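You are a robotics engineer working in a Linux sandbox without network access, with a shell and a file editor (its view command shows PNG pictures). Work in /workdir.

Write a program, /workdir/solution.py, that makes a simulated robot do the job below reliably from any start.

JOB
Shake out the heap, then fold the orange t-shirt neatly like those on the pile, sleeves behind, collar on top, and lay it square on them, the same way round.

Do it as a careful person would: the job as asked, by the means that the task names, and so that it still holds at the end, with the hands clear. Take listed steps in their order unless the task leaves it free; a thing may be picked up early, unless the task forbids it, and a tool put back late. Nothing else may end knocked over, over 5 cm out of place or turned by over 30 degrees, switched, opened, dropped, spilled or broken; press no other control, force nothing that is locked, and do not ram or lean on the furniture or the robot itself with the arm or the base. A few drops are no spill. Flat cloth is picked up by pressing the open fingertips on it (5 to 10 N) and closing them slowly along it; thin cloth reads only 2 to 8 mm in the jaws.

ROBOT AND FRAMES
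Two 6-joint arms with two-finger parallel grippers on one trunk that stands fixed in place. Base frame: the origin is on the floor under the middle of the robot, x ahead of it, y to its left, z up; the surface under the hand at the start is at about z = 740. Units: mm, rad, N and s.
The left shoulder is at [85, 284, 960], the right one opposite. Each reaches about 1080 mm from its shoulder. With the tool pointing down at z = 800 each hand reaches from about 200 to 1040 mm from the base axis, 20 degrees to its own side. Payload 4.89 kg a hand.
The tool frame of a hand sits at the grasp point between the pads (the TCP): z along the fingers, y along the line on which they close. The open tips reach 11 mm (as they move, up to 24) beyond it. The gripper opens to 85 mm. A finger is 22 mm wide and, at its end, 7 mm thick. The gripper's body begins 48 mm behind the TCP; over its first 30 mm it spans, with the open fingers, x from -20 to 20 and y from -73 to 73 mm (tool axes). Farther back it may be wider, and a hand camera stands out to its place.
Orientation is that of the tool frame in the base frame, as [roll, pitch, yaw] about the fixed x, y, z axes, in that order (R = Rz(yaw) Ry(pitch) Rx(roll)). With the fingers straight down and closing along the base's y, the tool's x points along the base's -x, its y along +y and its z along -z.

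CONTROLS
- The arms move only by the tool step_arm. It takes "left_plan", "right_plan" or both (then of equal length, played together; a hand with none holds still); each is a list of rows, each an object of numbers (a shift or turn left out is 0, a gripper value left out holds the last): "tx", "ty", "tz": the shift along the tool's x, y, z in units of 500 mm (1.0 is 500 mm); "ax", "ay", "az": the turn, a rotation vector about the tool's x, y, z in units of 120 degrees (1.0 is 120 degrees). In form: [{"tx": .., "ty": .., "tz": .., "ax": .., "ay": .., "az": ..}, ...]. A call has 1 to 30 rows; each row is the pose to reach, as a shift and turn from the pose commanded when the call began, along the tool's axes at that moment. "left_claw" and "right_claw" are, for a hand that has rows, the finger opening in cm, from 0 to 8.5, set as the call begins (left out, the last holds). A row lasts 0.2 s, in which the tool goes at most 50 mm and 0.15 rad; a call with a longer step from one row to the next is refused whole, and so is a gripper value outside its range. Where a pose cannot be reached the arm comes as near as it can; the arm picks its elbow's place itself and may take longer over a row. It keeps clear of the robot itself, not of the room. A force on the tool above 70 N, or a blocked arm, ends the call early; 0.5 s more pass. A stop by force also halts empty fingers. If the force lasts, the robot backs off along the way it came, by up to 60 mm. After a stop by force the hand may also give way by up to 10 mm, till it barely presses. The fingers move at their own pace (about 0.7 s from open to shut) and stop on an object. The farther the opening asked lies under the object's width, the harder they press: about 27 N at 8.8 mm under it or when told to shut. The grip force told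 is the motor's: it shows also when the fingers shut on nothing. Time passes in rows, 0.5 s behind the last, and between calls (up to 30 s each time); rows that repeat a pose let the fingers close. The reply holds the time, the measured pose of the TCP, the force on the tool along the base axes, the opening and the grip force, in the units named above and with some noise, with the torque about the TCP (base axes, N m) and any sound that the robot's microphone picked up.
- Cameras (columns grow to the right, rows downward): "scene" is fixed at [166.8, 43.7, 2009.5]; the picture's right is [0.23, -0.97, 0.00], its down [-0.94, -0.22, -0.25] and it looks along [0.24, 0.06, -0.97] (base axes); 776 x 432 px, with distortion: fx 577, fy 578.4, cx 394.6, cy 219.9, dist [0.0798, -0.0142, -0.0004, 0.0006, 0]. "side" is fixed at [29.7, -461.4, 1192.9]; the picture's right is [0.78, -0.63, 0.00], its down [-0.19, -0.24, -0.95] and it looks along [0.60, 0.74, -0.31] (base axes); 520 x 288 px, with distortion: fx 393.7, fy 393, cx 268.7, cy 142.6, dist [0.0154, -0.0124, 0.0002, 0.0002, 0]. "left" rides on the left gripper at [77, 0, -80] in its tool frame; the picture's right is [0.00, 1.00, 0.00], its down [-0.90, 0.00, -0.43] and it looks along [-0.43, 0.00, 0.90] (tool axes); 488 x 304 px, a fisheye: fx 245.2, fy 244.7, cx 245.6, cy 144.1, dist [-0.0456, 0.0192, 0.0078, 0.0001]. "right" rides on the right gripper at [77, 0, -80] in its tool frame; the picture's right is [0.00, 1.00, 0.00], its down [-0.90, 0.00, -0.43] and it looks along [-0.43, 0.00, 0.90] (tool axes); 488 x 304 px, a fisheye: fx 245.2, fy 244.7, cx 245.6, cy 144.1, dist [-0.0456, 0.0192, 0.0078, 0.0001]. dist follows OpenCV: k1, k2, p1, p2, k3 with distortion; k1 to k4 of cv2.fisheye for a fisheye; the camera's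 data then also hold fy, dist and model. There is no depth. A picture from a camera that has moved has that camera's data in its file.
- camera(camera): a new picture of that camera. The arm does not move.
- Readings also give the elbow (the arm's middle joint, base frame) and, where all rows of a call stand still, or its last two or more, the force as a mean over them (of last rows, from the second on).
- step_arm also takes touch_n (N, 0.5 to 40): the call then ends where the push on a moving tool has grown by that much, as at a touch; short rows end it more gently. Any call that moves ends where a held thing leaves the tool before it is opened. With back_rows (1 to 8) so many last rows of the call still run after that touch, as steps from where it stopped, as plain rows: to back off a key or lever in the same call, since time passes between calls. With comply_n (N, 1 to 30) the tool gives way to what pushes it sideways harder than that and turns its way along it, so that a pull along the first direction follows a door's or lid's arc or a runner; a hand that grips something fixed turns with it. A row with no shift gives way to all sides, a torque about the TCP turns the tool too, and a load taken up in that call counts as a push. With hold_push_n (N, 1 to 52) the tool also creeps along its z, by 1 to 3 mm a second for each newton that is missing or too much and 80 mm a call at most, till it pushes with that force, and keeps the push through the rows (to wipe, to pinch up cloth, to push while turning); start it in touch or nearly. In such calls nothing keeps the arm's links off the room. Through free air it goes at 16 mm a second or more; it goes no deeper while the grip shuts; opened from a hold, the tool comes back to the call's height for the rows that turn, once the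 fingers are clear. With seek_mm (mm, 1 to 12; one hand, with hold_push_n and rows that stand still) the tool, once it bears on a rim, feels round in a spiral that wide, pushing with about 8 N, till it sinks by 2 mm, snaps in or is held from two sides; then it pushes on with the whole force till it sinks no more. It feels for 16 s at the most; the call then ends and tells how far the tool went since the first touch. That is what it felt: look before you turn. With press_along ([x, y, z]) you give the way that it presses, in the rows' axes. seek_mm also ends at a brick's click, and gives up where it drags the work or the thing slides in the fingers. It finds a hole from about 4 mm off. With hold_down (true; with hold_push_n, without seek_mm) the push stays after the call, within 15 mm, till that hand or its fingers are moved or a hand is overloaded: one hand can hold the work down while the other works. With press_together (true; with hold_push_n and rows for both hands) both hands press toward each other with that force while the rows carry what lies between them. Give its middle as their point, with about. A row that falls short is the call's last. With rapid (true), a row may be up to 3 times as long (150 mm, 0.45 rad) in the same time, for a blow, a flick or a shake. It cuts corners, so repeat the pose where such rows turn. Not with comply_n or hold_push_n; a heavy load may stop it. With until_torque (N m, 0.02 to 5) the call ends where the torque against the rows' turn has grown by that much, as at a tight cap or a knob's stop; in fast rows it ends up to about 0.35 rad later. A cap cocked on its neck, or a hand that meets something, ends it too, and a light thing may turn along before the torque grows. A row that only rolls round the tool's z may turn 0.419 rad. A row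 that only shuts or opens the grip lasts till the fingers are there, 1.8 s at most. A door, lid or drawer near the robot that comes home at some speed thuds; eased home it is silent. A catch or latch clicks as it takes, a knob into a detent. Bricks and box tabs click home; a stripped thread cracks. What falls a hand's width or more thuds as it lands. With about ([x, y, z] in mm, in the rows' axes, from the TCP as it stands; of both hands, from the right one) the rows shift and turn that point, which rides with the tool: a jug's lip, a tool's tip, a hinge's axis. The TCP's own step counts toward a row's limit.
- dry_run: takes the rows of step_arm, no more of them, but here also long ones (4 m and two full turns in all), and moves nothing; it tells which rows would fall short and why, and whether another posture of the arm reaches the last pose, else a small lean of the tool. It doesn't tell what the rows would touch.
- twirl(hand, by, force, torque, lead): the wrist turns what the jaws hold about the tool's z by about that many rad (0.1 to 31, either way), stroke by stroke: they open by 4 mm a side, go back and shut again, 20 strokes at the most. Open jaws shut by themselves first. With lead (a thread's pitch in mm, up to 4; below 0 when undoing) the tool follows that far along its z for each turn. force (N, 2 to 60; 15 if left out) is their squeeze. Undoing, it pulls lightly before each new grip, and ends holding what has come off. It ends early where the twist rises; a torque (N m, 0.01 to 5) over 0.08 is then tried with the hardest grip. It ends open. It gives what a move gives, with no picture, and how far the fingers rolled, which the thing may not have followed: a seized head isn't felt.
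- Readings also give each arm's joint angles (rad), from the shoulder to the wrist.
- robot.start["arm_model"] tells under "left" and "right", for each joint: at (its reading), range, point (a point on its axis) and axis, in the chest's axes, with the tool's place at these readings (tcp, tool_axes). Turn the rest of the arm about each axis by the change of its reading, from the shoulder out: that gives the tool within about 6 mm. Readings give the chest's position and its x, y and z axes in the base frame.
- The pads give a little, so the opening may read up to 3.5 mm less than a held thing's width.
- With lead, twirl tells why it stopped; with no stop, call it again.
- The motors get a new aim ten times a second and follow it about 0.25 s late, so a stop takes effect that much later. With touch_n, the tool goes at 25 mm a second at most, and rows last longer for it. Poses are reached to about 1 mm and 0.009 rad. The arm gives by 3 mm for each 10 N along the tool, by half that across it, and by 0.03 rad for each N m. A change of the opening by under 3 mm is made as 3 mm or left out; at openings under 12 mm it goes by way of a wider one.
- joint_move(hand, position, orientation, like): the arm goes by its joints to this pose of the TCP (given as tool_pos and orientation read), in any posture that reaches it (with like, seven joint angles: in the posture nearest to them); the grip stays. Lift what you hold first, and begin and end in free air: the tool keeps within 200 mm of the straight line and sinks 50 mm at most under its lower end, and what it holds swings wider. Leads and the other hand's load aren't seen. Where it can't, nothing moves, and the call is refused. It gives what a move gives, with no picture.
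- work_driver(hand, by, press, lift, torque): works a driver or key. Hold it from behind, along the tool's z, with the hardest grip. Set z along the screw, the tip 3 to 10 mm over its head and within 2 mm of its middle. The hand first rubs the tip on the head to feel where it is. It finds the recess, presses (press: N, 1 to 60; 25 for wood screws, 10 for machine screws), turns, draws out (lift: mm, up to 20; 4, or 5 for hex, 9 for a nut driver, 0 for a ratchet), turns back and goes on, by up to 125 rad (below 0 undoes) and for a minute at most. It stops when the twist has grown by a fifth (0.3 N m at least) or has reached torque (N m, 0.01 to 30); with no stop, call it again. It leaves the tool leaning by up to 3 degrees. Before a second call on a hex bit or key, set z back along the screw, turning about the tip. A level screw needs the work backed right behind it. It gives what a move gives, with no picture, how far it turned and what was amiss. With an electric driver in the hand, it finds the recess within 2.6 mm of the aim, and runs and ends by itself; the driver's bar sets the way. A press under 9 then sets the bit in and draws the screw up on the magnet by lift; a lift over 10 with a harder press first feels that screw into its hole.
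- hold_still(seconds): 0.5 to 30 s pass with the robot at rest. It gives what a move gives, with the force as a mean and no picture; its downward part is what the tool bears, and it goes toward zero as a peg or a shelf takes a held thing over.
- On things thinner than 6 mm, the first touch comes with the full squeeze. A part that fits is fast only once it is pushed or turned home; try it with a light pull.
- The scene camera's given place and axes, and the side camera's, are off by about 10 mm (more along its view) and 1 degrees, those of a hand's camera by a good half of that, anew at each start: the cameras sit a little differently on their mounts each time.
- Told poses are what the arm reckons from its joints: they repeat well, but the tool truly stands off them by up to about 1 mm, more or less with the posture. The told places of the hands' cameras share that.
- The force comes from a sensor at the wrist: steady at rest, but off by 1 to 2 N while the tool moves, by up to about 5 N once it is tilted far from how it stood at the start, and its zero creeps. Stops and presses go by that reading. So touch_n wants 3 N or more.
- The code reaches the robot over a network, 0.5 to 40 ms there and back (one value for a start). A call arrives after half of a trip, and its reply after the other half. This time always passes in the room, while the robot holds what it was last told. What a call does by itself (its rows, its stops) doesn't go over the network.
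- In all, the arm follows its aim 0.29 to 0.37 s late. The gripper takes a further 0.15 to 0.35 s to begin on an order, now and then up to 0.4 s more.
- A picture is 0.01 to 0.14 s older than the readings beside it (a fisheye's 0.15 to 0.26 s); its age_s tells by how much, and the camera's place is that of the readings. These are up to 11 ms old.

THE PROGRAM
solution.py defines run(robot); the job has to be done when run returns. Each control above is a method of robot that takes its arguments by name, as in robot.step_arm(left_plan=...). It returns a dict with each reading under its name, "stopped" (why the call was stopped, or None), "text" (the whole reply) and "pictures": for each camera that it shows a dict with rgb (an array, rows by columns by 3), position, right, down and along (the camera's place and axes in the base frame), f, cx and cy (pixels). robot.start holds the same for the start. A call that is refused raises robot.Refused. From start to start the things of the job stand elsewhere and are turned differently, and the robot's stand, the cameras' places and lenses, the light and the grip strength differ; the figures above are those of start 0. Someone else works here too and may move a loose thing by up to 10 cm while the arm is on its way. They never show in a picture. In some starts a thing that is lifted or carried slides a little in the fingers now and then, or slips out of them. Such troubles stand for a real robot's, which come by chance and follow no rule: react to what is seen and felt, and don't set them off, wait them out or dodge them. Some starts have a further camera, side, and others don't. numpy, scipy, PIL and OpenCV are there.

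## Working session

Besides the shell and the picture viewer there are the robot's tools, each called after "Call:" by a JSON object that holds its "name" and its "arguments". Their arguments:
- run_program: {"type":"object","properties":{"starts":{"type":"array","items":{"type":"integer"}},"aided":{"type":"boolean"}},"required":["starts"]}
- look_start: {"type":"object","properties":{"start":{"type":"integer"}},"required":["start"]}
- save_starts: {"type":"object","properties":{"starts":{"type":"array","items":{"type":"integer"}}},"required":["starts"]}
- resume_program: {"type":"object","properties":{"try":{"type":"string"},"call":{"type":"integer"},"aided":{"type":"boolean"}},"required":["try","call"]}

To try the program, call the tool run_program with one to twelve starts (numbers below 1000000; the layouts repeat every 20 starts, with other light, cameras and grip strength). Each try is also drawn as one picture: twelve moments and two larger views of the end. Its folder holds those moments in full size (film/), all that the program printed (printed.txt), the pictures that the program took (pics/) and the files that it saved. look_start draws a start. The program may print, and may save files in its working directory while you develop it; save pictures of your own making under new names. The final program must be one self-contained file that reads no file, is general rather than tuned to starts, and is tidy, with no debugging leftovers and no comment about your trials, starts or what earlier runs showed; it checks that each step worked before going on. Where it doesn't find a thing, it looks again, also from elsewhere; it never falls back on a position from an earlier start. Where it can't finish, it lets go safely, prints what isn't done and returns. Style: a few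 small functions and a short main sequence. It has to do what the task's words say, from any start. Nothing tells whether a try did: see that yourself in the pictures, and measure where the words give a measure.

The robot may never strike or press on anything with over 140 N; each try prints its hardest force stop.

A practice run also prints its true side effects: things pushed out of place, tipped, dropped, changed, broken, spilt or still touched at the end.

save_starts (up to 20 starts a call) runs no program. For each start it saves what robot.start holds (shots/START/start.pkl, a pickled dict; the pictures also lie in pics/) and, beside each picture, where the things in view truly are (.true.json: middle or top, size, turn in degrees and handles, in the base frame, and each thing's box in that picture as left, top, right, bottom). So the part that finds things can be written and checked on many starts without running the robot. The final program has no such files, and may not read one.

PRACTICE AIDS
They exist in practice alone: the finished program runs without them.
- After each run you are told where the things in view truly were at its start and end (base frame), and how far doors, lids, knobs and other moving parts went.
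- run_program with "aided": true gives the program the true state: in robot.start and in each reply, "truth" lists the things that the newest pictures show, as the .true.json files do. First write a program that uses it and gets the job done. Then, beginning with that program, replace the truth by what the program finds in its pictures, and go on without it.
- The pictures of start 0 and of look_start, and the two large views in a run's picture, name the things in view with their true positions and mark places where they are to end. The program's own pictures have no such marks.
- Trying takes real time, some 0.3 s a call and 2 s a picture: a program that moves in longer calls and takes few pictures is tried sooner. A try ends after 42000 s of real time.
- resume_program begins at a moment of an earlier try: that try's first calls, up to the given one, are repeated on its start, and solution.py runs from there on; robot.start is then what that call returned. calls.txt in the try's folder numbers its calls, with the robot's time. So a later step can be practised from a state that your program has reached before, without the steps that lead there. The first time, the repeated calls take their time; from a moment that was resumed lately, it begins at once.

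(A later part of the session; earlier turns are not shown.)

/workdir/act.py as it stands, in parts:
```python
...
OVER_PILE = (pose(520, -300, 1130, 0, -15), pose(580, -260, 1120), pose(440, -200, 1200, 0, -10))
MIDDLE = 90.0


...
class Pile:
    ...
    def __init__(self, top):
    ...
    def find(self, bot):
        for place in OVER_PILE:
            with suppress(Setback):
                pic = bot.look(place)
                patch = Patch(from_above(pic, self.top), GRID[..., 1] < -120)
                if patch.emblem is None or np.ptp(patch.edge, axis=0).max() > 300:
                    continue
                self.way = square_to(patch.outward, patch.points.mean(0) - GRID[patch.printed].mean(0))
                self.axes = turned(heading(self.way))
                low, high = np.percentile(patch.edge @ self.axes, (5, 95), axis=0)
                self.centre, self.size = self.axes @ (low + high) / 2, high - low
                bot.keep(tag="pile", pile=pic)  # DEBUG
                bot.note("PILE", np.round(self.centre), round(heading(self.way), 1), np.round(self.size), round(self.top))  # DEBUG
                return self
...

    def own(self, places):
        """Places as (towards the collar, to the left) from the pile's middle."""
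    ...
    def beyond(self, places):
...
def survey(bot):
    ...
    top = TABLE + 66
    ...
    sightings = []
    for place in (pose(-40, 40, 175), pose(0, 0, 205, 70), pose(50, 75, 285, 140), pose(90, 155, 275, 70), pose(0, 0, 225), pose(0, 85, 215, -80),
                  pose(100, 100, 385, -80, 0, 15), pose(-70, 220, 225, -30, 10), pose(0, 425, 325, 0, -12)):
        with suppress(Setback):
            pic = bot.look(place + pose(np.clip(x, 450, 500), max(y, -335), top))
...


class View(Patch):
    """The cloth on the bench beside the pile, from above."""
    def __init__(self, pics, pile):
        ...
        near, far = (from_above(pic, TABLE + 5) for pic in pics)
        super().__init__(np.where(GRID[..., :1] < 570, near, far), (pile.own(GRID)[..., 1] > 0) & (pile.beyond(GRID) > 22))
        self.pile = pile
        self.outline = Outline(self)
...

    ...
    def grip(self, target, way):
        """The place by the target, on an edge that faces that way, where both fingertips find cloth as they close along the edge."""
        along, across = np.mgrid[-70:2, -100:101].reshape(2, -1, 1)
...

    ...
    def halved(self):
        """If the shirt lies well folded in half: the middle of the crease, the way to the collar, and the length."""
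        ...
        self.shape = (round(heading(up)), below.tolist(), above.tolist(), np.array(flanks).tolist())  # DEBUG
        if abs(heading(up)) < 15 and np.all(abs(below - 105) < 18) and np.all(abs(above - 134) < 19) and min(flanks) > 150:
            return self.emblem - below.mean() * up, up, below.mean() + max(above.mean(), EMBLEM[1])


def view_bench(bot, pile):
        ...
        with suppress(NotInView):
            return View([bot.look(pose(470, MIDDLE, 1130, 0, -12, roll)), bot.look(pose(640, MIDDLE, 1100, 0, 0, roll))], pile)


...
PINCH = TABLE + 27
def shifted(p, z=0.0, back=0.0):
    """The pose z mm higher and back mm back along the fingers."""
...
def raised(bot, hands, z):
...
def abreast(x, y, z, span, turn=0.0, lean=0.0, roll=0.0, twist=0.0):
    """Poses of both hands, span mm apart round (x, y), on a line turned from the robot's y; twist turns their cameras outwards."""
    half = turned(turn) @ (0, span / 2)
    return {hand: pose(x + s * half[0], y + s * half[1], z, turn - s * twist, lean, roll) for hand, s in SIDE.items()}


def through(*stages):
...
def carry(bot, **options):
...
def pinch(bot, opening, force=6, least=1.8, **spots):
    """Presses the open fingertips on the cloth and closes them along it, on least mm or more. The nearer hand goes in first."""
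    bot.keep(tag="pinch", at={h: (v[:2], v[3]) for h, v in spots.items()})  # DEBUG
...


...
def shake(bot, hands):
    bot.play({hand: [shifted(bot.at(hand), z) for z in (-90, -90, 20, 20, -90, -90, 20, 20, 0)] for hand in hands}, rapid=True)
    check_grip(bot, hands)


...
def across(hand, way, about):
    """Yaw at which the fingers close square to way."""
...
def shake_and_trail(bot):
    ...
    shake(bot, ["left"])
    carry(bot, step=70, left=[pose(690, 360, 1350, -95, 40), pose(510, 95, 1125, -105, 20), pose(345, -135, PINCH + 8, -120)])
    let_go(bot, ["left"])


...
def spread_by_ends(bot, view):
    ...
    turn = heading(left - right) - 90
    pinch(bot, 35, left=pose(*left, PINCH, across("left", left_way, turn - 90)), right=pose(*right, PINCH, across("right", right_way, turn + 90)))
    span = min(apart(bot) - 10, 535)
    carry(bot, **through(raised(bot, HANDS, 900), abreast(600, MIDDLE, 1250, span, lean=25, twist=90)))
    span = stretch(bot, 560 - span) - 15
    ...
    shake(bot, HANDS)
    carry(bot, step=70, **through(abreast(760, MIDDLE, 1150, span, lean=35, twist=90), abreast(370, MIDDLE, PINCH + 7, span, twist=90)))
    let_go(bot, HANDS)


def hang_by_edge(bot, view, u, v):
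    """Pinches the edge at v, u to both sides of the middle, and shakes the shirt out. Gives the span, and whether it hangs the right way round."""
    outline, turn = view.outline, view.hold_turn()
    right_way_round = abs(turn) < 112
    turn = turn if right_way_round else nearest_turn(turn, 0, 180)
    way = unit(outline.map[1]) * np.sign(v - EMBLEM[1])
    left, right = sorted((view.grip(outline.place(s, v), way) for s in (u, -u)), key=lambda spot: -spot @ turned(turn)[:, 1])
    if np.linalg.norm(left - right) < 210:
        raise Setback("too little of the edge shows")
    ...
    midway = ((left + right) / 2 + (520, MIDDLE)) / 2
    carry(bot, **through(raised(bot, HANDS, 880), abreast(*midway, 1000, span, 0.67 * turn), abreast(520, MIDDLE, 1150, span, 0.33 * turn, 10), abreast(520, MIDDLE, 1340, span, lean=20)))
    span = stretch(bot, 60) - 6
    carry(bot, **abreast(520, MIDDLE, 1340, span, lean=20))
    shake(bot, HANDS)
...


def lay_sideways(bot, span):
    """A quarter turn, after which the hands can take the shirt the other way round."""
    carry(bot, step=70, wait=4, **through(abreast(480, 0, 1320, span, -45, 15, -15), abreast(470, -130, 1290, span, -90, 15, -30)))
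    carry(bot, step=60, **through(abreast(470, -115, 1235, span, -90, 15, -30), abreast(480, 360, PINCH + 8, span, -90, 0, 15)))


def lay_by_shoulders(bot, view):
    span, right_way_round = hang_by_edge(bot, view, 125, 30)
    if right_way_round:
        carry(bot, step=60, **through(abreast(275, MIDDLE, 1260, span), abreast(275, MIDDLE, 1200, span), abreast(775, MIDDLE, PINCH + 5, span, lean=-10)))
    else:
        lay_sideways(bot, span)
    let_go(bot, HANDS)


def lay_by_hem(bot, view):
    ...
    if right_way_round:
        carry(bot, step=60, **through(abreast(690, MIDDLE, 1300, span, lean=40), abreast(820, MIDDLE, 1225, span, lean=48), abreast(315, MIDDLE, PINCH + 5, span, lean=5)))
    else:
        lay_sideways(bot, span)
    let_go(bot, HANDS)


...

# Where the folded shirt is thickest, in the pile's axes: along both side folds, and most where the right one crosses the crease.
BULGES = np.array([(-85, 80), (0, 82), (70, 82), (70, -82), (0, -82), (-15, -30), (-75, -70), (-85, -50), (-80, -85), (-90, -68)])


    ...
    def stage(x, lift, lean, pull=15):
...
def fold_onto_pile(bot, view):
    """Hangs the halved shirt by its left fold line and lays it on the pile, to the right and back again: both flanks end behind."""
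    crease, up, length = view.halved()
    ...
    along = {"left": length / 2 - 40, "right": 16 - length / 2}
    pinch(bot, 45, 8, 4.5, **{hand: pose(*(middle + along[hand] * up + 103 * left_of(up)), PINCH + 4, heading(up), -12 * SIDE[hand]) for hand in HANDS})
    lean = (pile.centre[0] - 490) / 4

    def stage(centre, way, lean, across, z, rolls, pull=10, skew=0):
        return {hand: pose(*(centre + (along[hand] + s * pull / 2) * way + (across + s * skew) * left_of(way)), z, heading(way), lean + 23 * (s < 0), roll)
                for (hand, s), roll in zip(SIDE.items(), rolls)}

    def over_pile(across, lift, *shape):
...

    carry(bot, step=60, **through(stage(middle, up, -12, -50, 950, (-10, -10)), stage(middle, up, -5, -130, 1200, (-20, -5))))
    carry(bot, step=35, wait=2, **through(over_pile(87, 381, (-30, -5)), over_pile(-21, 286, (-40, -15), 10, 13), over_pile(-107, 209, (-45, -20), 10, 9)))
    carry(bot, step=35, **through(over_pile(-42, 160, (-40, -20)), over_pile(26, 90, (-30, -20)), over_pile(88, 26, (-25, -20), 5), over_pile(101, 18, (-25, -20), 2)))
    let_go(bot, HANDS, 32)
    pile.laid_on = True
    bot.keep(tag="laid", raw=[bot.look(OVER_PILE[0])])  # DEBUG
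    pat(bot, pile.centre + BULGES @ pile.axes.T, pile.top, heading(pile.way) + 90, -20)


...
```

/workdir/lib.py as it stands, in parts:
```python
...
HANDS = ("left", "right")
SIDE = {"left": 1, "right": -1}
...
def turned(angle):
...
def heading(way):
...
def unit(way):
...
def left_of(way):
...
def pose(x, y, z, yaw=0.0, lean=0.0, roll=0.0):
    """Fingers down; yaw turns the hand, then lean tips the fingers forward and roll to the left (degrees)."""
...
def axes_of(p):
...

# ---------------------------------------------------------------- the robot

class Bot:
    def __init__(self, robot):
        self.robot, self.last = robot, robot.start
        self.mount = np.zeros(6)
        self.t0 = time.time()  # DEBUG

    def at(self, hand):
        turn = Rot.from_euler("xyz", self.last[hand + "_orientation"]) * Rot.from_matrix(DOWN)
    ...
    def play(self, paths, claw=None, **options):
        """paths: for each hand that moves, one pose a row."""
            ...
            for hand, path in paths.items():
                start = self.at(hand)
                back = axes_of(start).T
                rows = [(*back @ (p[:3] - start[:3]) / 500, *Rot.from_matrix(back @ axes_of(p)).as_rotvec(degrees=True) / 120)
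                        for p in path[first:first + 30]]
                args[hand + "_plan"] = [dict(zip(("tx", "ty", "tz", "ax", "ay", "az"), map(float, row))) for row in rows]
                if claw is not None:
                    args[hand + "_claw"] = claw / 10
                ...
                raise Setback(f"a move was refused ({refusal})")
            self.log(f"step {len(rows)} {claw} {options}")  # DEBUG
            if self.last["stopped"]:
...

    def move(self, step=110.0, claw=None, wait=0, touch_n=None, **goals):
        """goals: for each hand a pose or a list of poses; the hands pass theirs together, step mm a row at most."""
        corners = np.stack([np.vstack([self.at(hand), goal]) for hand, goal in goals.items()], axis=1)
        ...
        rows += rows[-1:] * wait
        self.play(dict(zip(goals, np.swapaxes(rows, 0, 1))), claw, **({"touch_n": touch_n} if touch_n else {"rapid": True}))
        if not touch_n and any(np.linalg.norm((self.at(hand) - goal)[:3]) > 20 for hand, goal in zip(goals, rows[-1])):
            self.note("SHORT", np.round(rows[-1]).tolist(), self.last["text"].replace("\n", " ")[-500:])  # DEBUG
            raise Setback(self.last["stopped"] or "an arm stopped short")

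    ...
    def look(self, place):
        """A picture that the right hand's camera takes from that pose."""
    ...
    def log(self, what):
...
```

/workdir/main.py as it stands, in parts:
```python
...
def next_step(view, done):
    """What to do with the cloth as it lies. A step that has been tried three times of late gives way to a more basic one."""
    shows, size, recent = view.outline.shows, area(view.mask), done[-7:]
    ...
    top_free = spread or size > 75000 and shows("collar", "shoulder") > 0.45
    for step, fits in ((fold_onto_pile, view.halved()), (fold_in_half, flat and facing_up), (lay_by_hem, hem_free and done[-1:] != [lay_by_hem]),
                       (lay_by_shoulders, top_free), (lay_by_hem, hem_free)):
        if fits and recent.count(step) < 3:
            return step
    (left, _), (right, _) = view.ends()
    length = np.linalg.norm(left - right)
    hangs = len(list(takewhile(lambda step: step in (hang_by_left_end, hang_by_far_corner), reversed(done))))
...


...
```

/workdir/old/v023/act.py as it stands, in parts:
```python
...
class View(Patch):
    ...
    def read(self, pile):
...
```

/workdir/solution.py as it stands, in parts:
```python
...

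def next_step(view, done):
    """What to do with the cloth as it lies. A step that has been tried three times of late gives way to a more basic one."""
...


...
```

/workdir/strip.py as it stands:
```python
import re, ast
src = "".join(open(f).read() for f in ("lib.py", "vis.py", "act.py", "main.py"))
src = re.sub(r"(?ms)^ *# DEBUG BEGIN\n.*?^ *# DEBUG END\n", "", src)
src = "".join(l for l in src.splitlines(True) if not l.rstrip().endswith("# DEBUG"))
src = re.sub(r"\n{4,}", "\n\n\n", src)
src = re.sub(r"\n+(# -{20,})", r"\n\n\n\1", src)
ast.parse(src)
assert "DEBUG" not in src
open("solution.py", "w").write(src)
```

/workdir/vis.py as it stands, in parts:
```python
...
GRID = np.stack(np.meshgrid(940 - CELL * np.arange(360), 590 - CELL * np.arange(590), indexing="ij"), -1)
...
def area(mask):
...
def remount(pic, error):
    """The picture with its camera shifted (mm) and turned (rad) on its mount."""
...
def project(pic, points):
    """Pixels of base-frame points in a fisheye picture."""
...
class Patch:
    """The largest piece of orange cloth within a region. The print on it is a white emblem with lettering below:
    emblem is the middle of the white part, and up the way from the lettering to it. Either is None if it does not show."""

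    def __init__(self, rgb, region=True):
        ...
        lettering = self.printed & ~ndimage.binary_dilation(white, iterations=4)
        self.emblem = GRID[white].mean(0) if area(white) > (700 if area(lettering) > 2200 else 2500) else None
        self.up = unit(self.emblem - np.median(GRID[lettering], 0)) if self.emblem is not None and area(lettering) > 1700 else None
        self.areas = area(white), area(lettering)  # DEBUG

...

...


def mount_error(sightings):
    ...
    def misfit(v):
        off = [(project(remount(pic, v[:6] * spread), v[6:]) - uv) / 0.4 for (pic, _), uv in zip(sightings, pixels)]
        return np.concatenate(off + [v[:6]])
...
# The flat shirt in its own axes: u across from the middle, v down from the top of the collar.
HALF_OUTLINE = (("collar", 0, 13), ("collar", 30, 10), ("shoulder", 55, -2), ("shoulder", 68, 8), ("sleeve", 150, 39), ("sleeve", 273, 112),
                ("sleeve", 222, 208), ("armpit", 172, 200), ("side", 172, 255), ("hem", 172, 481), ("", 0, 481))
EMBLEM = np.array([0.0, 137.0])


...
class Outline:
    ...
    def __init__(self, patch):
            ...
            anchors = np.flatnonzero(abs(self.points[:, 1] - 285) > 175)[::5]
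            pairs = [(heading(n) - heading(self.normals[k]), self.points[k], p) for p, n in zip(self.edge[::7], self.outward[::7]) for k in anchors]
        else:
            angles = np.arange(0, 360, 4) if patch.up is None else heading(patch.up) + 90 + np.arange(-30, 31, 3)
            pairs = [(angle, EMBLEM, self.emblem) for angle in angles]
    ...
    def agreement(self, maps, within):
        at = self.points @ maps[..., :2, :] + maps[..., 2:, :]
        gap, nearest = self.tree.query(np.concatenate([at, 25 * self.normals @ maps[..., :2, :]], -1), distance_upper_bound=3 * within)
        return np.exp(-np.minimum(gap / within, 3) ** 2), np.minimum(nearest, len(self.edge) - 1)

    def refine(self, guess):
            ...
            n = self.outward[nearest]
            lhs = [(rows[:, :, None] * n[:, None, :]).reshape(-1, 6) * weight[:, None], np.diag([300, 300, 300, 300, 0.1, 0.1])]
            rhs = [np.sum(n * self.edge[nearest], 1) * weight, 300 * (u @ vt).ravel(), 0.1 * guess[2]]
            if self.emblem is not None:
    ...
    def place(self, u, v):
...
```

```bash
cd /workdir && cat seq.sh sheet.py ends.py edges.py; ls runs | tail -30; ls runs/028_start32; ls runs/028_start32/pics | tail -5; ls runs/028_start32/film; cat runs/028_start32/printed.txt; tail -3 runs/028_start32/calls.txt
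```

```text
for d in runs/$1_start*; do echo -n "${d##*start}: "; grep -h "VIEW\|SETB\|CLEAR" $d/log.txt | awk '{print ($1=="VIEW")?$4:($1=="CLEAR"?"CLEAR":"!")}' | sed 's/lift_heap/heap/;s/hang_by_left_end/line/;s/hang_by_far_corner/far/;s/spread_by_ends/pair/;s/lay_by_shoulders/SH/;s/lay_by_hem/HEM/;s/fold_in_half/HALF/;s/fold_onto_pile/Z/' | tr '\n' ' '; echo; done
"""views of a batch: sheet.py RUN scale cols starts [first] [last]"""
from show import *
run,sc,n=sys.argv[1],float(sys.argv[2]),int(sys.argv[3]); only=sys.argv[4].split(',') if len(sys.argv)>4 and sys.argv[4]!='all' else None
a=int(sys.argv[5]) if len(sys.argv)>5 else 0; b=int(sys.argv[6]) if len(sys.argv)>6 else 99
N={'lift_heap':'heap','hang_by_left_end':'line','hang_by_far_corner':'far','spread_by_ends':'pair','lay_by_shoulders':'SH','lay_by_hem':'HEM','fold_in_half':'HALF','fold_onto_pile':'Z'}
ims=[]
for d in dirs(run):
    s=d.split('start')[1]
    if only and s not in only: continue
    row=[]
    for k,e in list(enumerate(shots(d)))[a:b]:
        im=top(e,label=f"{s}.{k+1} {N.get(e['tag'],e['tag'])}",scale=sc,crop=(45,355,85,405))
        if 'score' in e and (N.get(e['tag'],'a')[0].isupper() or sc>.7): cv2.putText(im,e['score'],(1,im.shape[0]-3),0,.36,(160,0,0),1)
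        row.append(im)
    ims+=row+([np.zeros_like(row[0])]*(-len(row)%n) if len(row)>2 else [])
save('view/a.png',tile(ims,n))
"""halved view and end state of each try that reached the pile"""
from stereo import *
ims=[]
only=sys.argv[2].split(',') if len(sys.argv)>2 else None
for d in dirs(sys.argv[1]):
    if only and d.split('start')[1] not in only: continue
    ev=events(d); sh=shots(d); zs=[k for k,e in enumerate(ev) if e['tag']=='fold_onto_pile']
    for k in zs:
        nxt=[e for e in ev[k+1:] if e['tag'] in('end','fold_onto_pile')]
        if not nxt or nxt[0]['tag']!='end': continue
        e=nxt[0]; c0,w,ptop=e['pile']
        if e['truth'] and e['truth']['centre'][1]>-200: continue
        c=cell(c0).astype(int); box=(c[0]-78,c[0]+78,c[1]-72,c[1]+72)
        h,col,q=heights(e['raw'],np.arange(800,880,1.5),box)
        hm=cv2.applyColorMap(((h-805)/60*255).clip(0,255).astype(np.uint8),cv2.COLORMAP_TURBO)[...,::-1].copy()
        G=cv2.resize(GRID[box[0]:box[1],box[2]:box[3]].astype(np.float32),None,fx=2,fy=2).astype(float)
        col=cv2.remap(np.ascontiguousarray(e['raw'][0]['rgb']),project(e['raw'][0],np.dstack([G,np.full(G.shape[:2],828.)])).astype(np.float32),None,cv2.INTER_CUBIC)
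        m=ndimage.binary_fill_holes(orange(col.astype(np.float32))); hm[~m]//=4
        pile=[t for t in e['things'] or [] if t['name'].startswith('folded')]
        if pile: t=max(pile,key=lambda t:t['centre'][2]); c0=np.array(t['centre'][:2]); w=turned(t['yaw']+90)[:,0]
        R=np.array([w,left_of(w)]); P=c0+np.array([[122,107.5],[122,-107.5],[-122,-107.5],[-122,107.5]])@R
        px=((cell(P)-[box[0],box[2]])*2)[:,::-1].astype(np.int32)
        for im in (hm,col): cv2.polylines(im,[px],True,(0,0,255),1)
        L=(G[m]-c0)@R.T; s=f"{d.split('start')[1]:>4} seen far/near/left/right {L[:,0].max()-122:.0f} {-L[:,0].min()-122:.0f} {L[:,1].max()-107.5:.0f} {-L[:,1].min()-107.5:.0f} h50/95 {np.percentile(h[ndimage.binary_erosion(m,iterations=12)],[50,95]).round()-810}"
        t=e['truth']
        if t: s+=f" top {t['top_z']-810:.0f} corners {((np.array(t['corners'])[:,:2]-c0)@R.T).round().astype(int).tolist()} neck {((np.array(t['neck'])[:2]-c0)@R.T).round()} own {((np.array(t['own_corners'])[:,:2]-c0)@R.T).round().astype(int).tolist()}"
        print(s.replace(', ',' '))
        cv2.putText(col,d.split('start')[1],(4,14),0,.5,(255,0,255),1)
        v=ev[k]; em=Patch(merged(v),GRID[...,1]>-215).emblem; r,cc=cell(em).astype(int)
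        half=top(v,scale=1.3,crop=(r-120,r+120,cc-125,cc+125))
        ims.append(np.hstack([cv2.resize(half,(325,312)),col,hm]))
save('view/e.png',tile(ims,2))
"""edge profiles of laid packets in the pile's true frame"""
from show import *
for run in sys.argv[1:]:
  T=[]
  for d in dirs(run):
    s=d.split('start')[1]; ev=events(d); ls=[k for k,e in enumerate(ev) if e['tag']=='laid']
    for k in ls:
        e=ev[k]; end=[x for x in ev[k+1:] if x['tag'] in('end','laid')][0]; x=end if end['tag']=='end' else e
        t=max([t for t in e['things'] if t['name'].startswith('folded')],key=lambda t:t['centre'][2]); c0=np.array(t['centre'][:2]); w=turned(t['yaw']+90)[:,0]
        a,b=np.mgrid[150:-150:-1.,140:-140:-1.]; G=c0+a[...,None]*w+b[...,None]*left_of(w)
        p=x['raw'][0]; im=cv2.remap(np.ascontiguousarray(p['rgb']),project(p,np.dstack([G,np.full(G.shape[:2],828.)])).astype(np.float32),None,cv2.INTER_CUBIC)
        m=ndimage.binary_fill_holes(ndimage.binary_closing(orange(im.astype(np.float32)),iterations=4))
        R=[-b[150-v][m[150-v]].min()-107.5 for v in (-95,-70,-35,0,40,80)]; L=[b[150-v][m[150-v]].max()-107.5 for v in (-95,0,80)]
        Nr=[-a[:,140-u][m[:,140-u]].min()-122 for u in (80,0,-70)]; F=[a[:,140-u][m[:,140-u]].max()-122 for u in (80,0,-80)]
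        row=R+L+Nr+F+[x['truth']['top_z']-810]; T.append(row)
        z=[q for q in ev[:k] if q['tag']=='fold_onto_pile'][-1]; v=Patch(merged(z),GRID[...,1]>-215); up=square_to(v.outward[v.edge[:,0]<v.emblem[0]-70],np.array([1,0]))
        fl=[v.extent(v.emblem+q*up,-left_of(up)) for q in (-85,-40,0,40,80)]
        f=lambda r:' '.join('%3d'%round(q) for q in r)
        print(f"{s:>3} x{c0[0]:.0f} yaw{t['yaw']+90:3.0f} R {f(R)} | L {f(L)} | near {f(Nr)} | far {f(F)} | top {row[-1]:.0f} flank {f(fl)}", '' if x is end else 'unpatted')
  T=np.array(T); print('mean',T.mean(0).round().astype(int)); print('sd  ',T.std(0).round().astype(int))
026_start18
026_start19
026_start5
026_start6
027_start20
027_start21
027_start22
027_start23
027_start24
027_start25
027_start26
027_start27
027_start28
027_start29
027_start30
027_start31
028_start32
028_start33
028_start34
028_start35
028_start36
028_start37
028_start38
028_start39
028_start40
028_start41
028_start42
028_start43
029_start20
030_start20
calls.txt
ev.pkl
film
film.png
log.txt
pics
printed.txt
solution.py
293_right.png
295_right.json
295_right.png
297_right.json
297_right.png
00_0s.png
01_24s.png
02_49s.png
03_67s.png
04_92s.png
05_119s.png
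06_148s.png
07_184s.png
08_235s.png
09_276s.png
10_343s.png
11_414s.png
Done: the shirt lies folded on the pile.
256 411.4 s camera
257 412.4 s step_arm
258 414.2 s step_arm
```

```bash
cd /workdir && cp solution.py /tmp/before.py && cat > /tmp/ed.py <<'E'
def sub(f, a, b):
    s = open(f).read()
    assert s.count(a) == 1, (f, a, s.count(a))
    open(f, "w").write(s.replace(a, b))

sub("lib.py", '''                rows = [(*back @ (p[:3] - start[:3]) / 500, *Rot.from_matrix(back @ axes_of(p)).as_rotvec(degrees=True) / 120)
                        for p in path[first:first + 30]]
                args[hand + "_plan"] = [dict(zip(("tx", "ty", "tz", "ax", "ay", "az"), map(float, row))) for row in rows]
''', '''                args[hand + "_plan"] = [plan_row(self.at(hand), p) for p in path[first:first + 30]]
''')
sub("lib.py", '''                start = self.at(hand)
                back = axes_of(start).T
''', '')
sub("lib.py", '''self.log(f"step {len(rows)} {claw} {options}")''', '''self.log(f"step {len(path)} {claw} {options}")''')
sub("lib.py", '''# ---------------------------------------------------------------- the robot

''', '''# ---------------------------------------------------------------- the robot

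def plan_row(start, goal):
    back = axes_of(start).T
    shift, turn = back @ (goal - start)[:3] / 500, Rot.from_matrix(back @ axes_of(goal)).as_rotvec(degrees=True) / 120
    return dict(zip(("tx", "ty", "tz", "ax", "ay", "az"), map(float, (*shift, *turn))))


''')
sub("lib.py", '''        self.play(dict(zip(goals, np.swapaxes(rows, 0, 1))), claw, **({"touch_n": touch_n} if touch_n else {"rapid": True}))
        if not touch_n and any(np.linalg.norm((self.at(hand) - goal)[:3]) > 20 for hand, goal in zip(goals, rows[-1])):
''', '''        manner = {"touch_n": touch_n} if touch_n else {"rapid": True}
        self.play(dict(zip(goals, np.swapaxes(rows, 0, 1))), claw, **manner)
        if not touch_n and any(np.linalg.norm((self.at(hand) - goal)[:3]) > 20 for hand, goal in zip(goals, rows[-1])):
''')
sub("lib.py", '''"""goals: for each hand a pose or a list of poses; the hands pass theirs together, step mm a row at most."""''',
 '''"""goals: for each hand a pose or a list of poses. The hands pass theirs together, step mm a row at most."""''')

sub("vis.py", '''    emblem is the middle of the white part, and up the way from the lettering to it. Either is None if it does not show."""''',
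 '''    emblem is the middle of the white part, up the way from the lettering to it. Either is None if it does not show."""''')
sub("vis.py", '''        self.emblem = GRID[white].mean(0) if area(white) > (700 if area(lettering) > 2200 else 2500) else None
        self.up = unit(self.emblem - np.median(GRID[lettering], 0)) if self.emblem is not None and area(lettering) > 1700 else None
''', '''        self.emblem = self.up = None
        if area(white) > (700 if area(lettering) > 2200 else 2500):
            self.emblem = GRID[white].mean(0)
            if area(lettering) > 1700:
                self.up = unit(self.emblem - np.median(GRID[lettering], 0))
''')
sub("vis.py", '''        off = [(project(remount(pic, v[:6] * spread), v[6:]) - uv) / 0.4 for (pic, _), uv in zip(sightings, pixels)]''',
 '''        off = [(project(remount(pic, v[:6] * spread), v[6:]) - uv) / 0.4 for (pic, _), uv in zip(sightings, pixels)]''')
sub("vis.py", '''HALF_OUTLINE = (("collar", 0, 13), ("collar", 30, 10), ("shoulder", 55, -2), ("shoulder", 68, 8), ("sleeve", 150, 39), ("sleeve", 273, 112),
                ("sleeve", 222, 208), ("armpit", 172, 200), ("side", 172, 255), ("hem", 172, 481), ("", 0, 481))
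''', '''HALF_OUTLINE = (("collar", 0, 13), ("collar", 30, 10), ("shoulder", 55, -2), ("shoulder", 68, 8),
                ("sleeve", 150, 39), ("sleeve", 273, 112), ("sleeve", 222, 208), ("armpit", 172, 200),
                ("side", 172, 255), ("hem", 172, 481), ("", 0, 481))
''')
sub("vis.py", '''            pairs = [(heading(n) - heading(self.normals[k]), self.points[k], p) for p, n in zip(self.edge[::7], self.outward[::7]) for k in anchors]
''', '''            pairs = [(heading(n) - heading(self.normals[k]), self.points[k], p)
                     for p, n in zip(self.edge[::7], self.outward[::7]) for k in anchors]
''')
sub("vis.py", '''        at = self.points @ maps[..., :2, :] + maps[..., 2:, :]
        gap, nearest = self.tree.query(np.concatenate([at, 25 * self.normals @ maps[..., :2, :]], -1), distance_upper_bound=3 * within)
''', '''        at, facing = self.points @ maps[..., :2, :] + maps[..., 2:, :], self.normals @ maps[..., :2, :]
        gap, nearest = self.tree.query(np.concatenate([at, 25 * facing], -1), distance_upper_bound=3 * within)
''')
sub("vis.py", '''            lhs = [(rows[:, :, None] * n[:, None, :]).reshape(-1, 6) * weight[:, None], np.diag([300, 300, 300, 300, 0.1, 0.1])]
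''', '''            lhs = [(rows[:, :, None] * n[:, None, :]).reshape(-1, 6) * weight[:, None], np.diag([300] * 4 + [0.1] * 2)]
''')

sub("act.py", '''MIDDLE = 90.0
''', '''ROUND_PILE = (pose(-40, 40, 175), pose(0, 0, 205, 70), pose(50, 75, 285, 140), pose(90, 155, 275, 70), pose(0, 0, 225),
              pose(0, 85, 215, -80), pose(100, 100, 385, -80, 0, 15), pose(-70, 220, 225, -30, 10),
              pose(0, 425, 325, 0, -12))
MIDDLE = 90.0
''')
sub("act.py", '''    for place in (pose(-40, 40, 175), pose(0, 0, 205, 70), pose(50, 75, 285, 140), pose(90, 155, 275, 70), pose(0, 0, 225), pose(0, 85, 215, -80),
                  pose(100, 100, 385, -80, 0, 15), pose(-70, 220, 225, -30, 10), pose(0, 425, 325, 0, -12)):
''', '''    for place in ROUND_PILE:
''')
sub("act.py", '''        super().__init__(np.where(GRID[..., :1] < 570, near, far), (pile.own(GRID)[..., 1] > 0) & (pile.beyond(GRID) > 22))
''', '''        beside_pile = (pile.own(GRID)[..., 1] > 0) & (pile.beyond(GRID) > 22)
        super().__init__(np.where(GRID[..., :1] < 570, near, far), beside_pile)
''')
sub("act.py", '''"""The place by the target, on an edge that faces that way, where both fingertips find cloth as they close along the edge."""''',
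 '''"""The place by the target, on an edge that faces that way, where both fingertips come down on cloth."""''')
sub("act.py", '''        if abs(heading(up)) < 15 and np.all(abs(below - 105) < 18) and np.all(abs(above - 134) < 19) and min(flanks) > 150:
''', '''        even = np.all(abs(below - 105) < 18) and np.all(abs(above - 134) < 19)
        if even and abs(heading(up)) < 15 and min(flanks) > 150:
''')
sub("act.py", '''            return View([bot.look(pose(470, MIDDLE, 1130, 0, -12, roll)), bot.look(pose(640, MIDDLE, 1100, 0, 0, roll))], pile)
''', '''            places = pose(470, MIDDLE, 1130, 0, -12, roll), pose(640, MIDDLE, 1100, 0, 0, roll)
            return View([bot.look(place) for place in places], pile)
''')
sub("act.py", '''"""Poses of both hands, span mm apart round (x, y), on a line turned from the robot's y; twist turns their cameras outwards."""''',
 '''"""Both hands span mm apart round (x, y), on a line turned from the robot's y; twist turns the cameras outwards."""''')
sub("act.py", '''    return {hand: pose(x + s * half[0], y + s * half[1], z, turn - s * twist, lean, roll) for hand, s in SIDE.items()}''',
 '''    return {hand: pose(x + s * half[0], y + s * half[1], z, turn - s * twist, lean, roll) for hand, s in SIDE.items()}''')
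sub("act.py", '''"""Presses the open fingertips on the cloth and closes them along it, on least mm or more. The nearer hand goes in first."""''',
 '''"""Presses the open fingertips on the cloth and closes them on least mm or more. The nearer hand goes in first."""''')
sub("act.py", '''    bot.play({hand: [shifted(bot.at(hand), z) for z in (-90, -90, 20, 20, -90, -90, 20, 20, 0)] for hand in hands}, rapid=True)
''', '''    heights = (-90, -90, 20, 20) * 2 + (0,)
    bot.play({hand: [shifted(bot.at(hand), z) for z in heights] for hand in hands}, rapid=True)
''')
sub("act.py", '''        with suppress(Setback):
            bot.move(step=70, **{hand: [pose(x, y, max(bot.at(hand)[2], 1050 if y * SIDE[hand] < 0 else 1300), 0, 15), pose(480, MIDDLE, 1250, 0, 20, -25 * SIDE[hand])]})
''', '''        z = max(bot.at(hand)[2], 1050 if y * SIDE[hand] < 0 else 1300)
        with suppress(Setback):
            bot.move(step=70, **{hand: [pose(x, y, z, 0, 15), pose(480, MIDDLE, 1250, 0, 20, -25 * SIDE[hand])]})
''')
sub("act.py", '''    carry(bot, step=70, left=[pose(690, 360, 1350, -95, 40), pose(510, 95, 1125, -105, 20), pose(345, -135, PINCH + 8, -120)])
''', '''    trail = [pose(690, 360, 1350, -95, 40), pose(510, 95, 1125, -105, 20), pose(345, -135, PINCH + 8, -120)]
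    carry(bot, step=70, left=trail)
''')
sub("act.py", '''    pinch(bot, 35, left=pose(*left, PINCH, across("left", left_way, turn - 90)), right=pose(*right, PINCH, across("right", right_way, turn + 90)))
''', '''    pinch(bot, 35, left=pose(*left, PINCH, across("left", left_way, turn - 90)),
          right=pose(*right, PINCH, across("right", right_way, turn + 90)))
''')
sub("act.py", '''    carry(bot, step=70, **through(abreast(760, MIDDLE, 1150, span, lean=35, twist=90), abreast(370, MIDDLE, PINCH + 7, span, twist=90)))
''', '''    carry(bot, step=70, **through(abreast(760, MIDDLE, 1150, span, lean=35, twist=90),
                                  abreast(370, MIDDLE, PINCH + 7, span, twist=90)))
''')
sub("act.py", '''    """Pinches the edge at v, u to both sides of the middle, and shakes the shirt out. Gives the span, and whether it hangs the right way round."""
''', '''    """Pinches the edge at v, u to both sides of the middle, and shakes the shirt out.
    Gives the span of the hands, and whether the shirt hangs the right way round."""
''')
sub("act.py", '''    left, right = sorted((view.grip(outline.place(s, v), way) for s in (u, -u)), key=lambda spot: -spot @ turned(turn)[:, 1])
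''', '''    spots = [view.grip(outline.place(s, v), way) for s in (u, -u)]
    left, right = sorted(spots, key=lambda spot: -spot @ turned(turn)[:, 1])
''')
sub("act.py", '''    carry(bot, **through(raised(bot, HANDS, 880), abreast(*midway, 1000, span, 0.67 * turn), abreast(520, MIDDLE, 1150, span, 0.33 * turn, 10), abreast(520, MIDDLE, 1340, span, lean=20)))
''', '''    carry(bot, **through(raised(bot, HANDS, 880), abreast(*midway, 1000, span, 0.67 * turn),
                         abreast(520, MIDDLE, 1150, span, 0.33 * turn, 10), abreast(520, MIDDLE, 1340, span, lean=20)))
''')
sub("act.py", '''    carry(bot, step=70, wait=4, **through(abreast(480, 0, 1320, span, -45, 15, -15), abreast(470, -130, 1290, span, -90, 15, -30)))
    carry(bot, step=60, **through(abreast(470, -115, 1235, span, -90, 15, -30), abreast(480, 360, PINCH + 8, span, -90, 0, 15)))
''', '''    carry(bot, step=70, wait=4, **through(abreast(480, 0, 1320, span, -45, 15, -15),
                                          abreast(470, -130, 1290, span, -90, 15, -30)))
    carry(bot, step=60, **through(abreast(470, -115, 1235, span, -90, 15, -30),
                                  abreast(480, 360, PINCH + 8, span, -90, 0, 15)))
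''')
sub("act.py", '''        carry(bot, step=60, **through(abreast(275, MIDDLE, 1260, span), abreast(275, MIDDLE, 1200, span), abreast(775, MIDDLE, PINCH + 5, span, lean=-10)))
''', '''        carry(bot, step=60, **through(abreast(275, MIDDLE, 1260, span), abreast(275, MIDDLE, 1200, span),
                                      abreast(775, MIDDLE, PINCH + 5, span, lean=-10)))
''')
sub("act.py", '''        carry(bot, step=60, **through(abreast(690, MIDDLE, 1300, span, lean=40), abreast(820, MIDDLE, 1225, span, lean=48), abreast(315, MIDDLE, PINCH + 5, span, lean=5)))
''', '''        carry(bot, step=60, **through(abreast(690, MIDDLE, 1300, span, lean=40),
                                      abreast(820, MIDDLE, 1225, span, lean=48),
                                      abreast(315, MIDDLE, PINCH + 5, span, lean=5)))
''')
sub("act.py", '''# Where the folded shirt is thickest, in the pile's axes: along both side folds, and most where the right one crosses the crease.
BULGES = np.array([(-85, 80), (0, 82), (70, 82), (70, -82), (0, -82), (-15, -30), (-75, -70), (-85, -50), (-80, -85), (-90, -68)])
''', '''# Where the folded shirt is thickest, in the pile's axes: along both side folds, and where the right one meets the crease.
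BULGES = np.array([(-85, 80), (0, 82), (70, 82), (70, -82), (0, -82), (-15, -30),
                   (-75, -70), (-85, -50), (-80, -85), (-90, -68)])
''')
sub("act.py", '''"""Hangs the halved shirt by its left fold line and lays it on the pile, to the right and back again: both flanks end behind."""''',
 '''"""Hangs the halved shirt by its left fold line and lays it to and fro on the pile, so both sleeves end behind."""''')
sub("act.py", '''    pinch(bot, 45, 8, 4.5, **{hand: pose(*(middle + along[hand] * up + 103 * left_of(up)), PINCH + 4, heading(up), -12 * SIDE[hand]) for hand in HANDS})
''', '''    spots = {hand: middle + along[hand] * up + 103 * left_of(up) for hand in HANDS}
    pinch(bot, 45, 8, 4.5, **{hand: pose(*spots[hand], PINCH + 4, heading(up), -12 * SIDE[hand]) for hand in HANDS})
''')
sub("act.py", '''        return {hand: pose(*(centre + (along[hand] + s * pull / 2) * way + (across + s * skew) * left_of(way)), z, heading(way), lean + 23 * (s < 0), roll)
                for (hand, s), roll in zip(SIDE.items(), rolls)}
''', '''        return {hand: pose(*(centre + (along[hand] + s * pull / 2) * way + (across + s * skew) * left_of(way)), z,
                           heading(way), lean + 23 * (s < 0), roll) for (hand, s), roll in zip(SIDE.items(), rolls)}
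''')
sub("act.py", '''    carry(bot, step=60, **through(stage(middle, up, -12, -50, 950, (-10, -10)), stage(middle, up, -5, -130, 1200, (-20, -5))))
    carry(bot, step=35, wait=2, **through(over_pile(87, 381, (-30, -5)), over_pile(-21, 286, (-40, -15), 10, 13), over_pile(-107, 209, (-45, -20), 10, 9)))
    carry(bot, step=35, **through(over_pile(-42, 160, (-40, -20)), over_pile(26, 90, (-30, -20)), over_pile(88, 26, (-25, -20), 5), over_pile(101, 18, (-25, -20), 2)))
''', '''    carry(bot, step=60, **through(stage(middle, up, -12, -50, 950, (-10, -10)),
                                  stage(middle, up, -5, -130, 1200, (-20, -5))))
    carry(bot, step=35, wait=2, **through(over_pile(87, 381, (-30, -5)), over_pile(-21, 286, (-40, -15), 10, 13),
                                          over_pile(-107, 209, (-45, -20), 10, 9)))
    carry(bot, step=35, **through(over_pile(-42, 160, (-40, -20)), over_pile(26, 90, (-30, -20)),
                                  over_pile(88, 26, (-25, -20), 5), over_pile(101, 18, (-25, -20), 2)))
''')
sub("main.py", '''"""What to do with the cloth as it lies. A step that has been tried three times of late gives way to a more basic one."""''',
 '''"""What to do with the cloth as it lies. A step done three times of late gives way to a more basic one."""''')
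sub("main.py", '''    for step, fits in ((fold_onto_pile, view.halved()), (fold_in_half, flat and facing_up), (lay_by_hem, hem_free and done[-1:] != [lay_by_hem]),
                       (lay_by_shoulders, top_free), (lay_by_hem, hem_free)):
''', '''    for step, fits in ((fold_onto_pile, view.halved()),
                       (fold_in_half, flat and facing_up),
                       (lay_by_hem, hem_free and done[-1:] != [lay_by_hem]),
                       (lay_by_shoulders, top_free),
                       (lay_by_hem, hem_free)):
''')
E
python /tmp/ed.py && python strip.py && awk 'length>120{print FNR": "length": "$0}' solution.py; cat t_dry2.py; sed -n 1,80p dry.py
```

```text
646: 122: # Where the folded shirt is thickest, in the pile's axes: along both side folds, and where the right one meets the crease.
from dry import *
e=np.array([1.,0])
for c in ((421,-333,8),(421,-333,-8),(530,-333,8),(530,-333,-8),(530,-345,0)):
    FPile.c=c; trial(f'z{c}',fold_onto_pile,fake_view(505,90,0,1,1))
def cp(b,x,y):
    spot = pose(x, y, PINCH+(70 if abs(y+333)<100 and abs(x-470)<120 else 0), 90, 0, np.clip((y + 270) / 5, -40, 0))
    b.move(claw=40, right=shifted(spot, 130)); b.move(step=25, touch_n=4, right=spot); press_and_close(b,['right'],6); put_down(b)
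for p in ((470,-333),(470,-499),(280,-400),(680,-400),(500,-170)): trial(f'clear{p}',cp,*p)
"""kinematic stand-in: plays the program's rows through IK and reports reach and clearance"""
import sys, pickle, numpy as np, kin, os
from scipy.spatial.transform import Rotation as Rot
os.chdir('/tmp')
S={}; exec(open('/workdir/solution.py').read(),S); globals().update({k:v for k,v in S.items() if not k.startswith('__')})
class Fake:
    class Refused(Exception): pass
    def __init__(s):
        s.p={h:PARK[h][:3].copy() for h in HANDS}; s.R={h:axes_of(PARK[h]) for h in HANDS}; s.w={h:85. for h in HANDS}; s.t=0; s.n=0
        s.q={h:kin.solve(h,s.p[h],s.R[h])[0] for h in HANDS}; s.start=s.reply(); s.bad=[]; s.minm=999
    def reply(s):
        r={'t':s.t,'stopped':None,'text':'','pictures':{'right':dict(position=np.zeros(3),right=[1,0,0],down=[0,1,0],along=[0,0,1]),'side':None}}
        for h in HANDS: r.update({h+'_tool_pos':s.p[h].copy(),h+'_orientation':Rot.from_matrix(s.R[h]).as_euler('xyz'),h+'_grip_width':s.w[h],h+'_ft_force':[0,0,0]})
        return r
    def camera(s,camera): return s.reply()
    def step_arm(s,**a):
        hs=[h for h in HANDS if h+'_plan' in a]; p0={h:s.p[h].copy() for h in hs}; R0=dict(s.R); s.n+=1; s.t+=.5; worst={}
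        for h in hs:
            if h+'_claw' in a: s.w[h]=max(5,a[h+'_claw']*10)
        for i in range(len(a[hs[0]+'_plan'])):
            s.t+=.2; moved=False
            for h in hs:
                r=a[h+'_plan'][i]; p=p0[h]+R0[h]@[r['tx'],r['ty'],r['tz']]*500; R=R0[h]@Rot.from_rotvec(np.radians([r['ax'],r['ay'],r['az']])*120).as_matrix()
                d,t=np.linalg.norm(p-s.p[h]),Rot.from_matrix(s.R[h].T@R).magnitude(); k=3 if a.get('rapid') else 1
                if d>50*k or t>.15*k: print('REFUSED',d,t)
                if d<.5 and t<.01: continue
                moved=True; s.p[h],s.R[h]=p,R; q,e=kin.ik(h,p,R,s.q[h]); s.q[h]=q; rg=np.array(kin.M[h]['range'])
                def flag(k,v):
                    if k not in worst or v<worst[k][0]: worst[k]=(round(v,2),h[0],np.round(p).astype(int).tolist())
                if q[3]<.35: flag('straight',q[3]-e)
                for j in (0,1,3,4,5,6):
                    m=min(q[j]-rg[j,0],rg[j,1]-q[j])
                    if m<.06 and not(j==3 and q[3]<.5): flag(f'lim{j}',m)
                for k,v in kin.clear(h,q).items():
                    if v[0]<22 and k!='table': flag(k,v[0])
            if moved:
                m=kin.mutual(s.q['left'],s.q['right']); s.minm=min(s.minm,m[0])
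                if m[0]<25 and ('mutual' not in worst or m[0]<worst['mutual'][0]): worst['mutual']=(m,np.round(s.p['left']).astype(int).tolist(),np.round(s.p['right']).astype(int).tolist())
        if worst: s.bad.append((s.n,worst))
        return s.reply()
class FPile(Pile):
    def __init__(s,top=806.):
        s.top=top; s.centre=np.array(FPile.c[:2],float); s.axes=turned(FPile.c[2]); s.way=s.axes[:,0]; s.size=np.array([230,205])
    def find(s,bot):
        bot.look(OVER_PILE[0]); return s
FPile.c=(470,-333,0); S['Pile']=FPile
def fake_view(x,y,phi,front=True,halved=False):
    """emblem at x,y, collar heading phi"""
    up=turned(phi)[:,0]; P=np.array([(u,v) for _,u,v in HALF_OUTLINE]); P=np.vstack([P,P[::-1]*(-1,1)]).astype(float)
    if halved: P=np.array([(172,0),(215,110),(172,200),(172,241),(-172,241),(-172,200),(-215,110),(-172,0)])
    W=np.array([x,y])+P[:,:1]*left_of(up)+(137-P[:,1:])*up
    rgb=np.full(GRID.shape[:2]+(3,),170,np.float32); cv2.fillPoly(rgb,[cell(W)[:,::-1].round().astype(np.int32)],(170,100,40))
    if front: cv2.circle(rgb,tuple(int(v) for v in cell((x,y))[::-1]),19,(190,190,190),-1)
    v=View.__new__(View); Patch.__init__(v,rgb,GRID[...,1]>-400); v.pile=FPile(); v.outline=Outline(v); v.front_up=front; v.reachable=v.points
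    return v
def trial(label,fn,*view):
    f=Fake(); b=Bot(f); b.keep=lambda **k:0; b.note=lambda *k:0
    b.look(pose(640,MIDDLE,1100)); t=f.t; fn(b,*view); b.look(pose(470,MIDDLE,1130,0,-12))
    print(label,f"{f.t-t:.0f}s min mutual {f.minm}"); [print('    ',x) for x in f.bad]
```

```bash
cd /workdir && sed -i 's/^# Where the folded shirt is thickest, in the pile.s axes: along both side folds, and where the right one meets the crease./# Where the folded shirt is thickest, in the pile'"'"'s axes: both side folds, and where the right one meets the crease./' act.py && python strip.py && cat > t_same.py <<'E'
import pickle, glob, numpy as np, sys, ast, builtins
from scipy.spatial.transform import Rotation as Rot
def load(f):
    S={}; exec(open(f).read(),S); return S
A,B=load(sys.argv[1]),load('solution.py')
def events(d):
    out=[]
    with open(d+'/ev.pkl','rb') as f:
        while True:
            try: out.append(pickle.load(f))
            except EOFError: return out
class Fake:
    class Refused(Exception): pass
    def __init__(s,S,pic):
        s.H=S['HANDS']; s.p={h:S['PARK'][h][:3].copy() for h in s.H}; s.R={h:S['axes_of'](S['PARK'][h]) for h in s.H}; s.w={h:85. for h in s.H}; s.pic=pic; s.start=s.reply(); s.calls=[]
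    def reply(s):
        r={'t':0,'stopped':None,'text':'','pictures':{'right':s.pic}}
        for h in s.H: r.update({h+'_tool_pos':s.p[h].copy(),h+'_orientation':Rot.from_matrix(s.R[h]).as_euler('xyz'),h+'_grip_width':s.w[h]})
        return r
    def camera(s,camera): return s.reply()
    def step_arm(s,**a):
        s.calls.append(str(sorted((k,[[round(x,6)+0. for x in r.values()] for r in v] if k.endswith('plan') else v) for k,v in a.items())))
        for h in s.H:
            if h+'_plan' in a:
                r=a[h+'_plan'][-1]; s.p[h]=s.p[h]+s.R[h]@[r['tx'],r['ty'],r['tz']]*500; s.R[h]=s.R[h]@Rot.from_rotvec(np.radians([r['ax'],r['ay'],r['az']])*120).as_matrix()
                if h+'_claw' in a: s.w[h]=max(5,a[h+'_claw']*10)
        return s.reply()
n=0; tags={}
for d in sorted(glob.glob('runs/028_start*'))[:6]:
    ev=events(d); pp=[e for e in ev if e['tag']=='pile'][-1]['pile']
    for e in [e for e in ev if 'pics' in e]:
        out=[]
        for S in (A,B):
            f=Fake(S,pp); b=S['Bot'](f); pile=S['Pile'](806.).find(b); v=S['View'](e['pics'],pile)
            try: S[e['tag']](b,v); S['put_down'](b)
            except S['Setback'] as x: f.calls.append(str(x))
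            out.append((f.calls,v.outline.map.round(5).tolist(),S['next_step'](v,[]).__name__))
        assert out[0]==out[1],(d,e['tag']); n+=1; tags[e['tag']]=tags.get(e['tag'],0)+1
print('same in',n,tags)
t=ast.parse(open('solution.py').read())
names={x.id for x in ast.walk(t) if isinstance(x,ast.Name) and isinstance(x.ctx,ast.Load)}; attrs={x.attr for x in ast.walk(t) if isinstance(x,ast.Attribute) and isinstance(x.ctx,ast.Load)}
stored={x.id for x in ast.walk(t) if isinstance(x,ast.Name) and isinstance(x.ctx,ast.Store)}|{a.arg for x in ast.walk(t) if isinstance(x,ast.arguments) for a in x.args+x.kwonlyargs+[q for q in (x.vararg,x.kwarg) if q]}
defs={x.name for x in ast.walk(t) if isinstance(x,(ast.FunctionDef,ast.ClassDef))}
print('undefined',names-stored-defs-set(B)-set(dir(builtins))); print('unused',(stored|defs|{k for k in B if not k.startswith('__')})-names-attrs)
print('unused attrs',{x.attr for x in ast.walk(t) if isinstance(x,ast.Attribute) and isinstance(x.ctx,ast.Store)}-attrs)
print('bot.*',{x.attr for x in ast.walk(t) if isinstance(x,ast.Attribute) and isinstance(x.value,ast.Name) and x.value.id=='bot'})
E
python t_same.py /tmp/before.py; grep -n "note\|keep\|log(\|time\|truth\|open(" solution.py
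```

```text
same in 109 {'lift_heap': 8, 'hang_by_left_end': 24, 'spread_by_ends': 18, 'lay_by_shoulders': 15, 'lay_by_hem': 16, 'fold_in_half': 8, 'fold_onto_pile': 10, 'hang_by_far_corner': 10}
undefined {'refusal'}
unused {'run', '_'}
unused attrs set()
bot.* {'move', 'look', 'holds', 'at', 'mount', 'hold', 'play'}
38:    return way / (np.linalg.norm(way, axis=-1, keepdims=True) + 1e-9)
549:    """Closes the fingers on the top of the heap, lower each time until they hold."""
729:    """What to do with the cloth as it lies. A step done three times of late gives way to a more basic one."""
```

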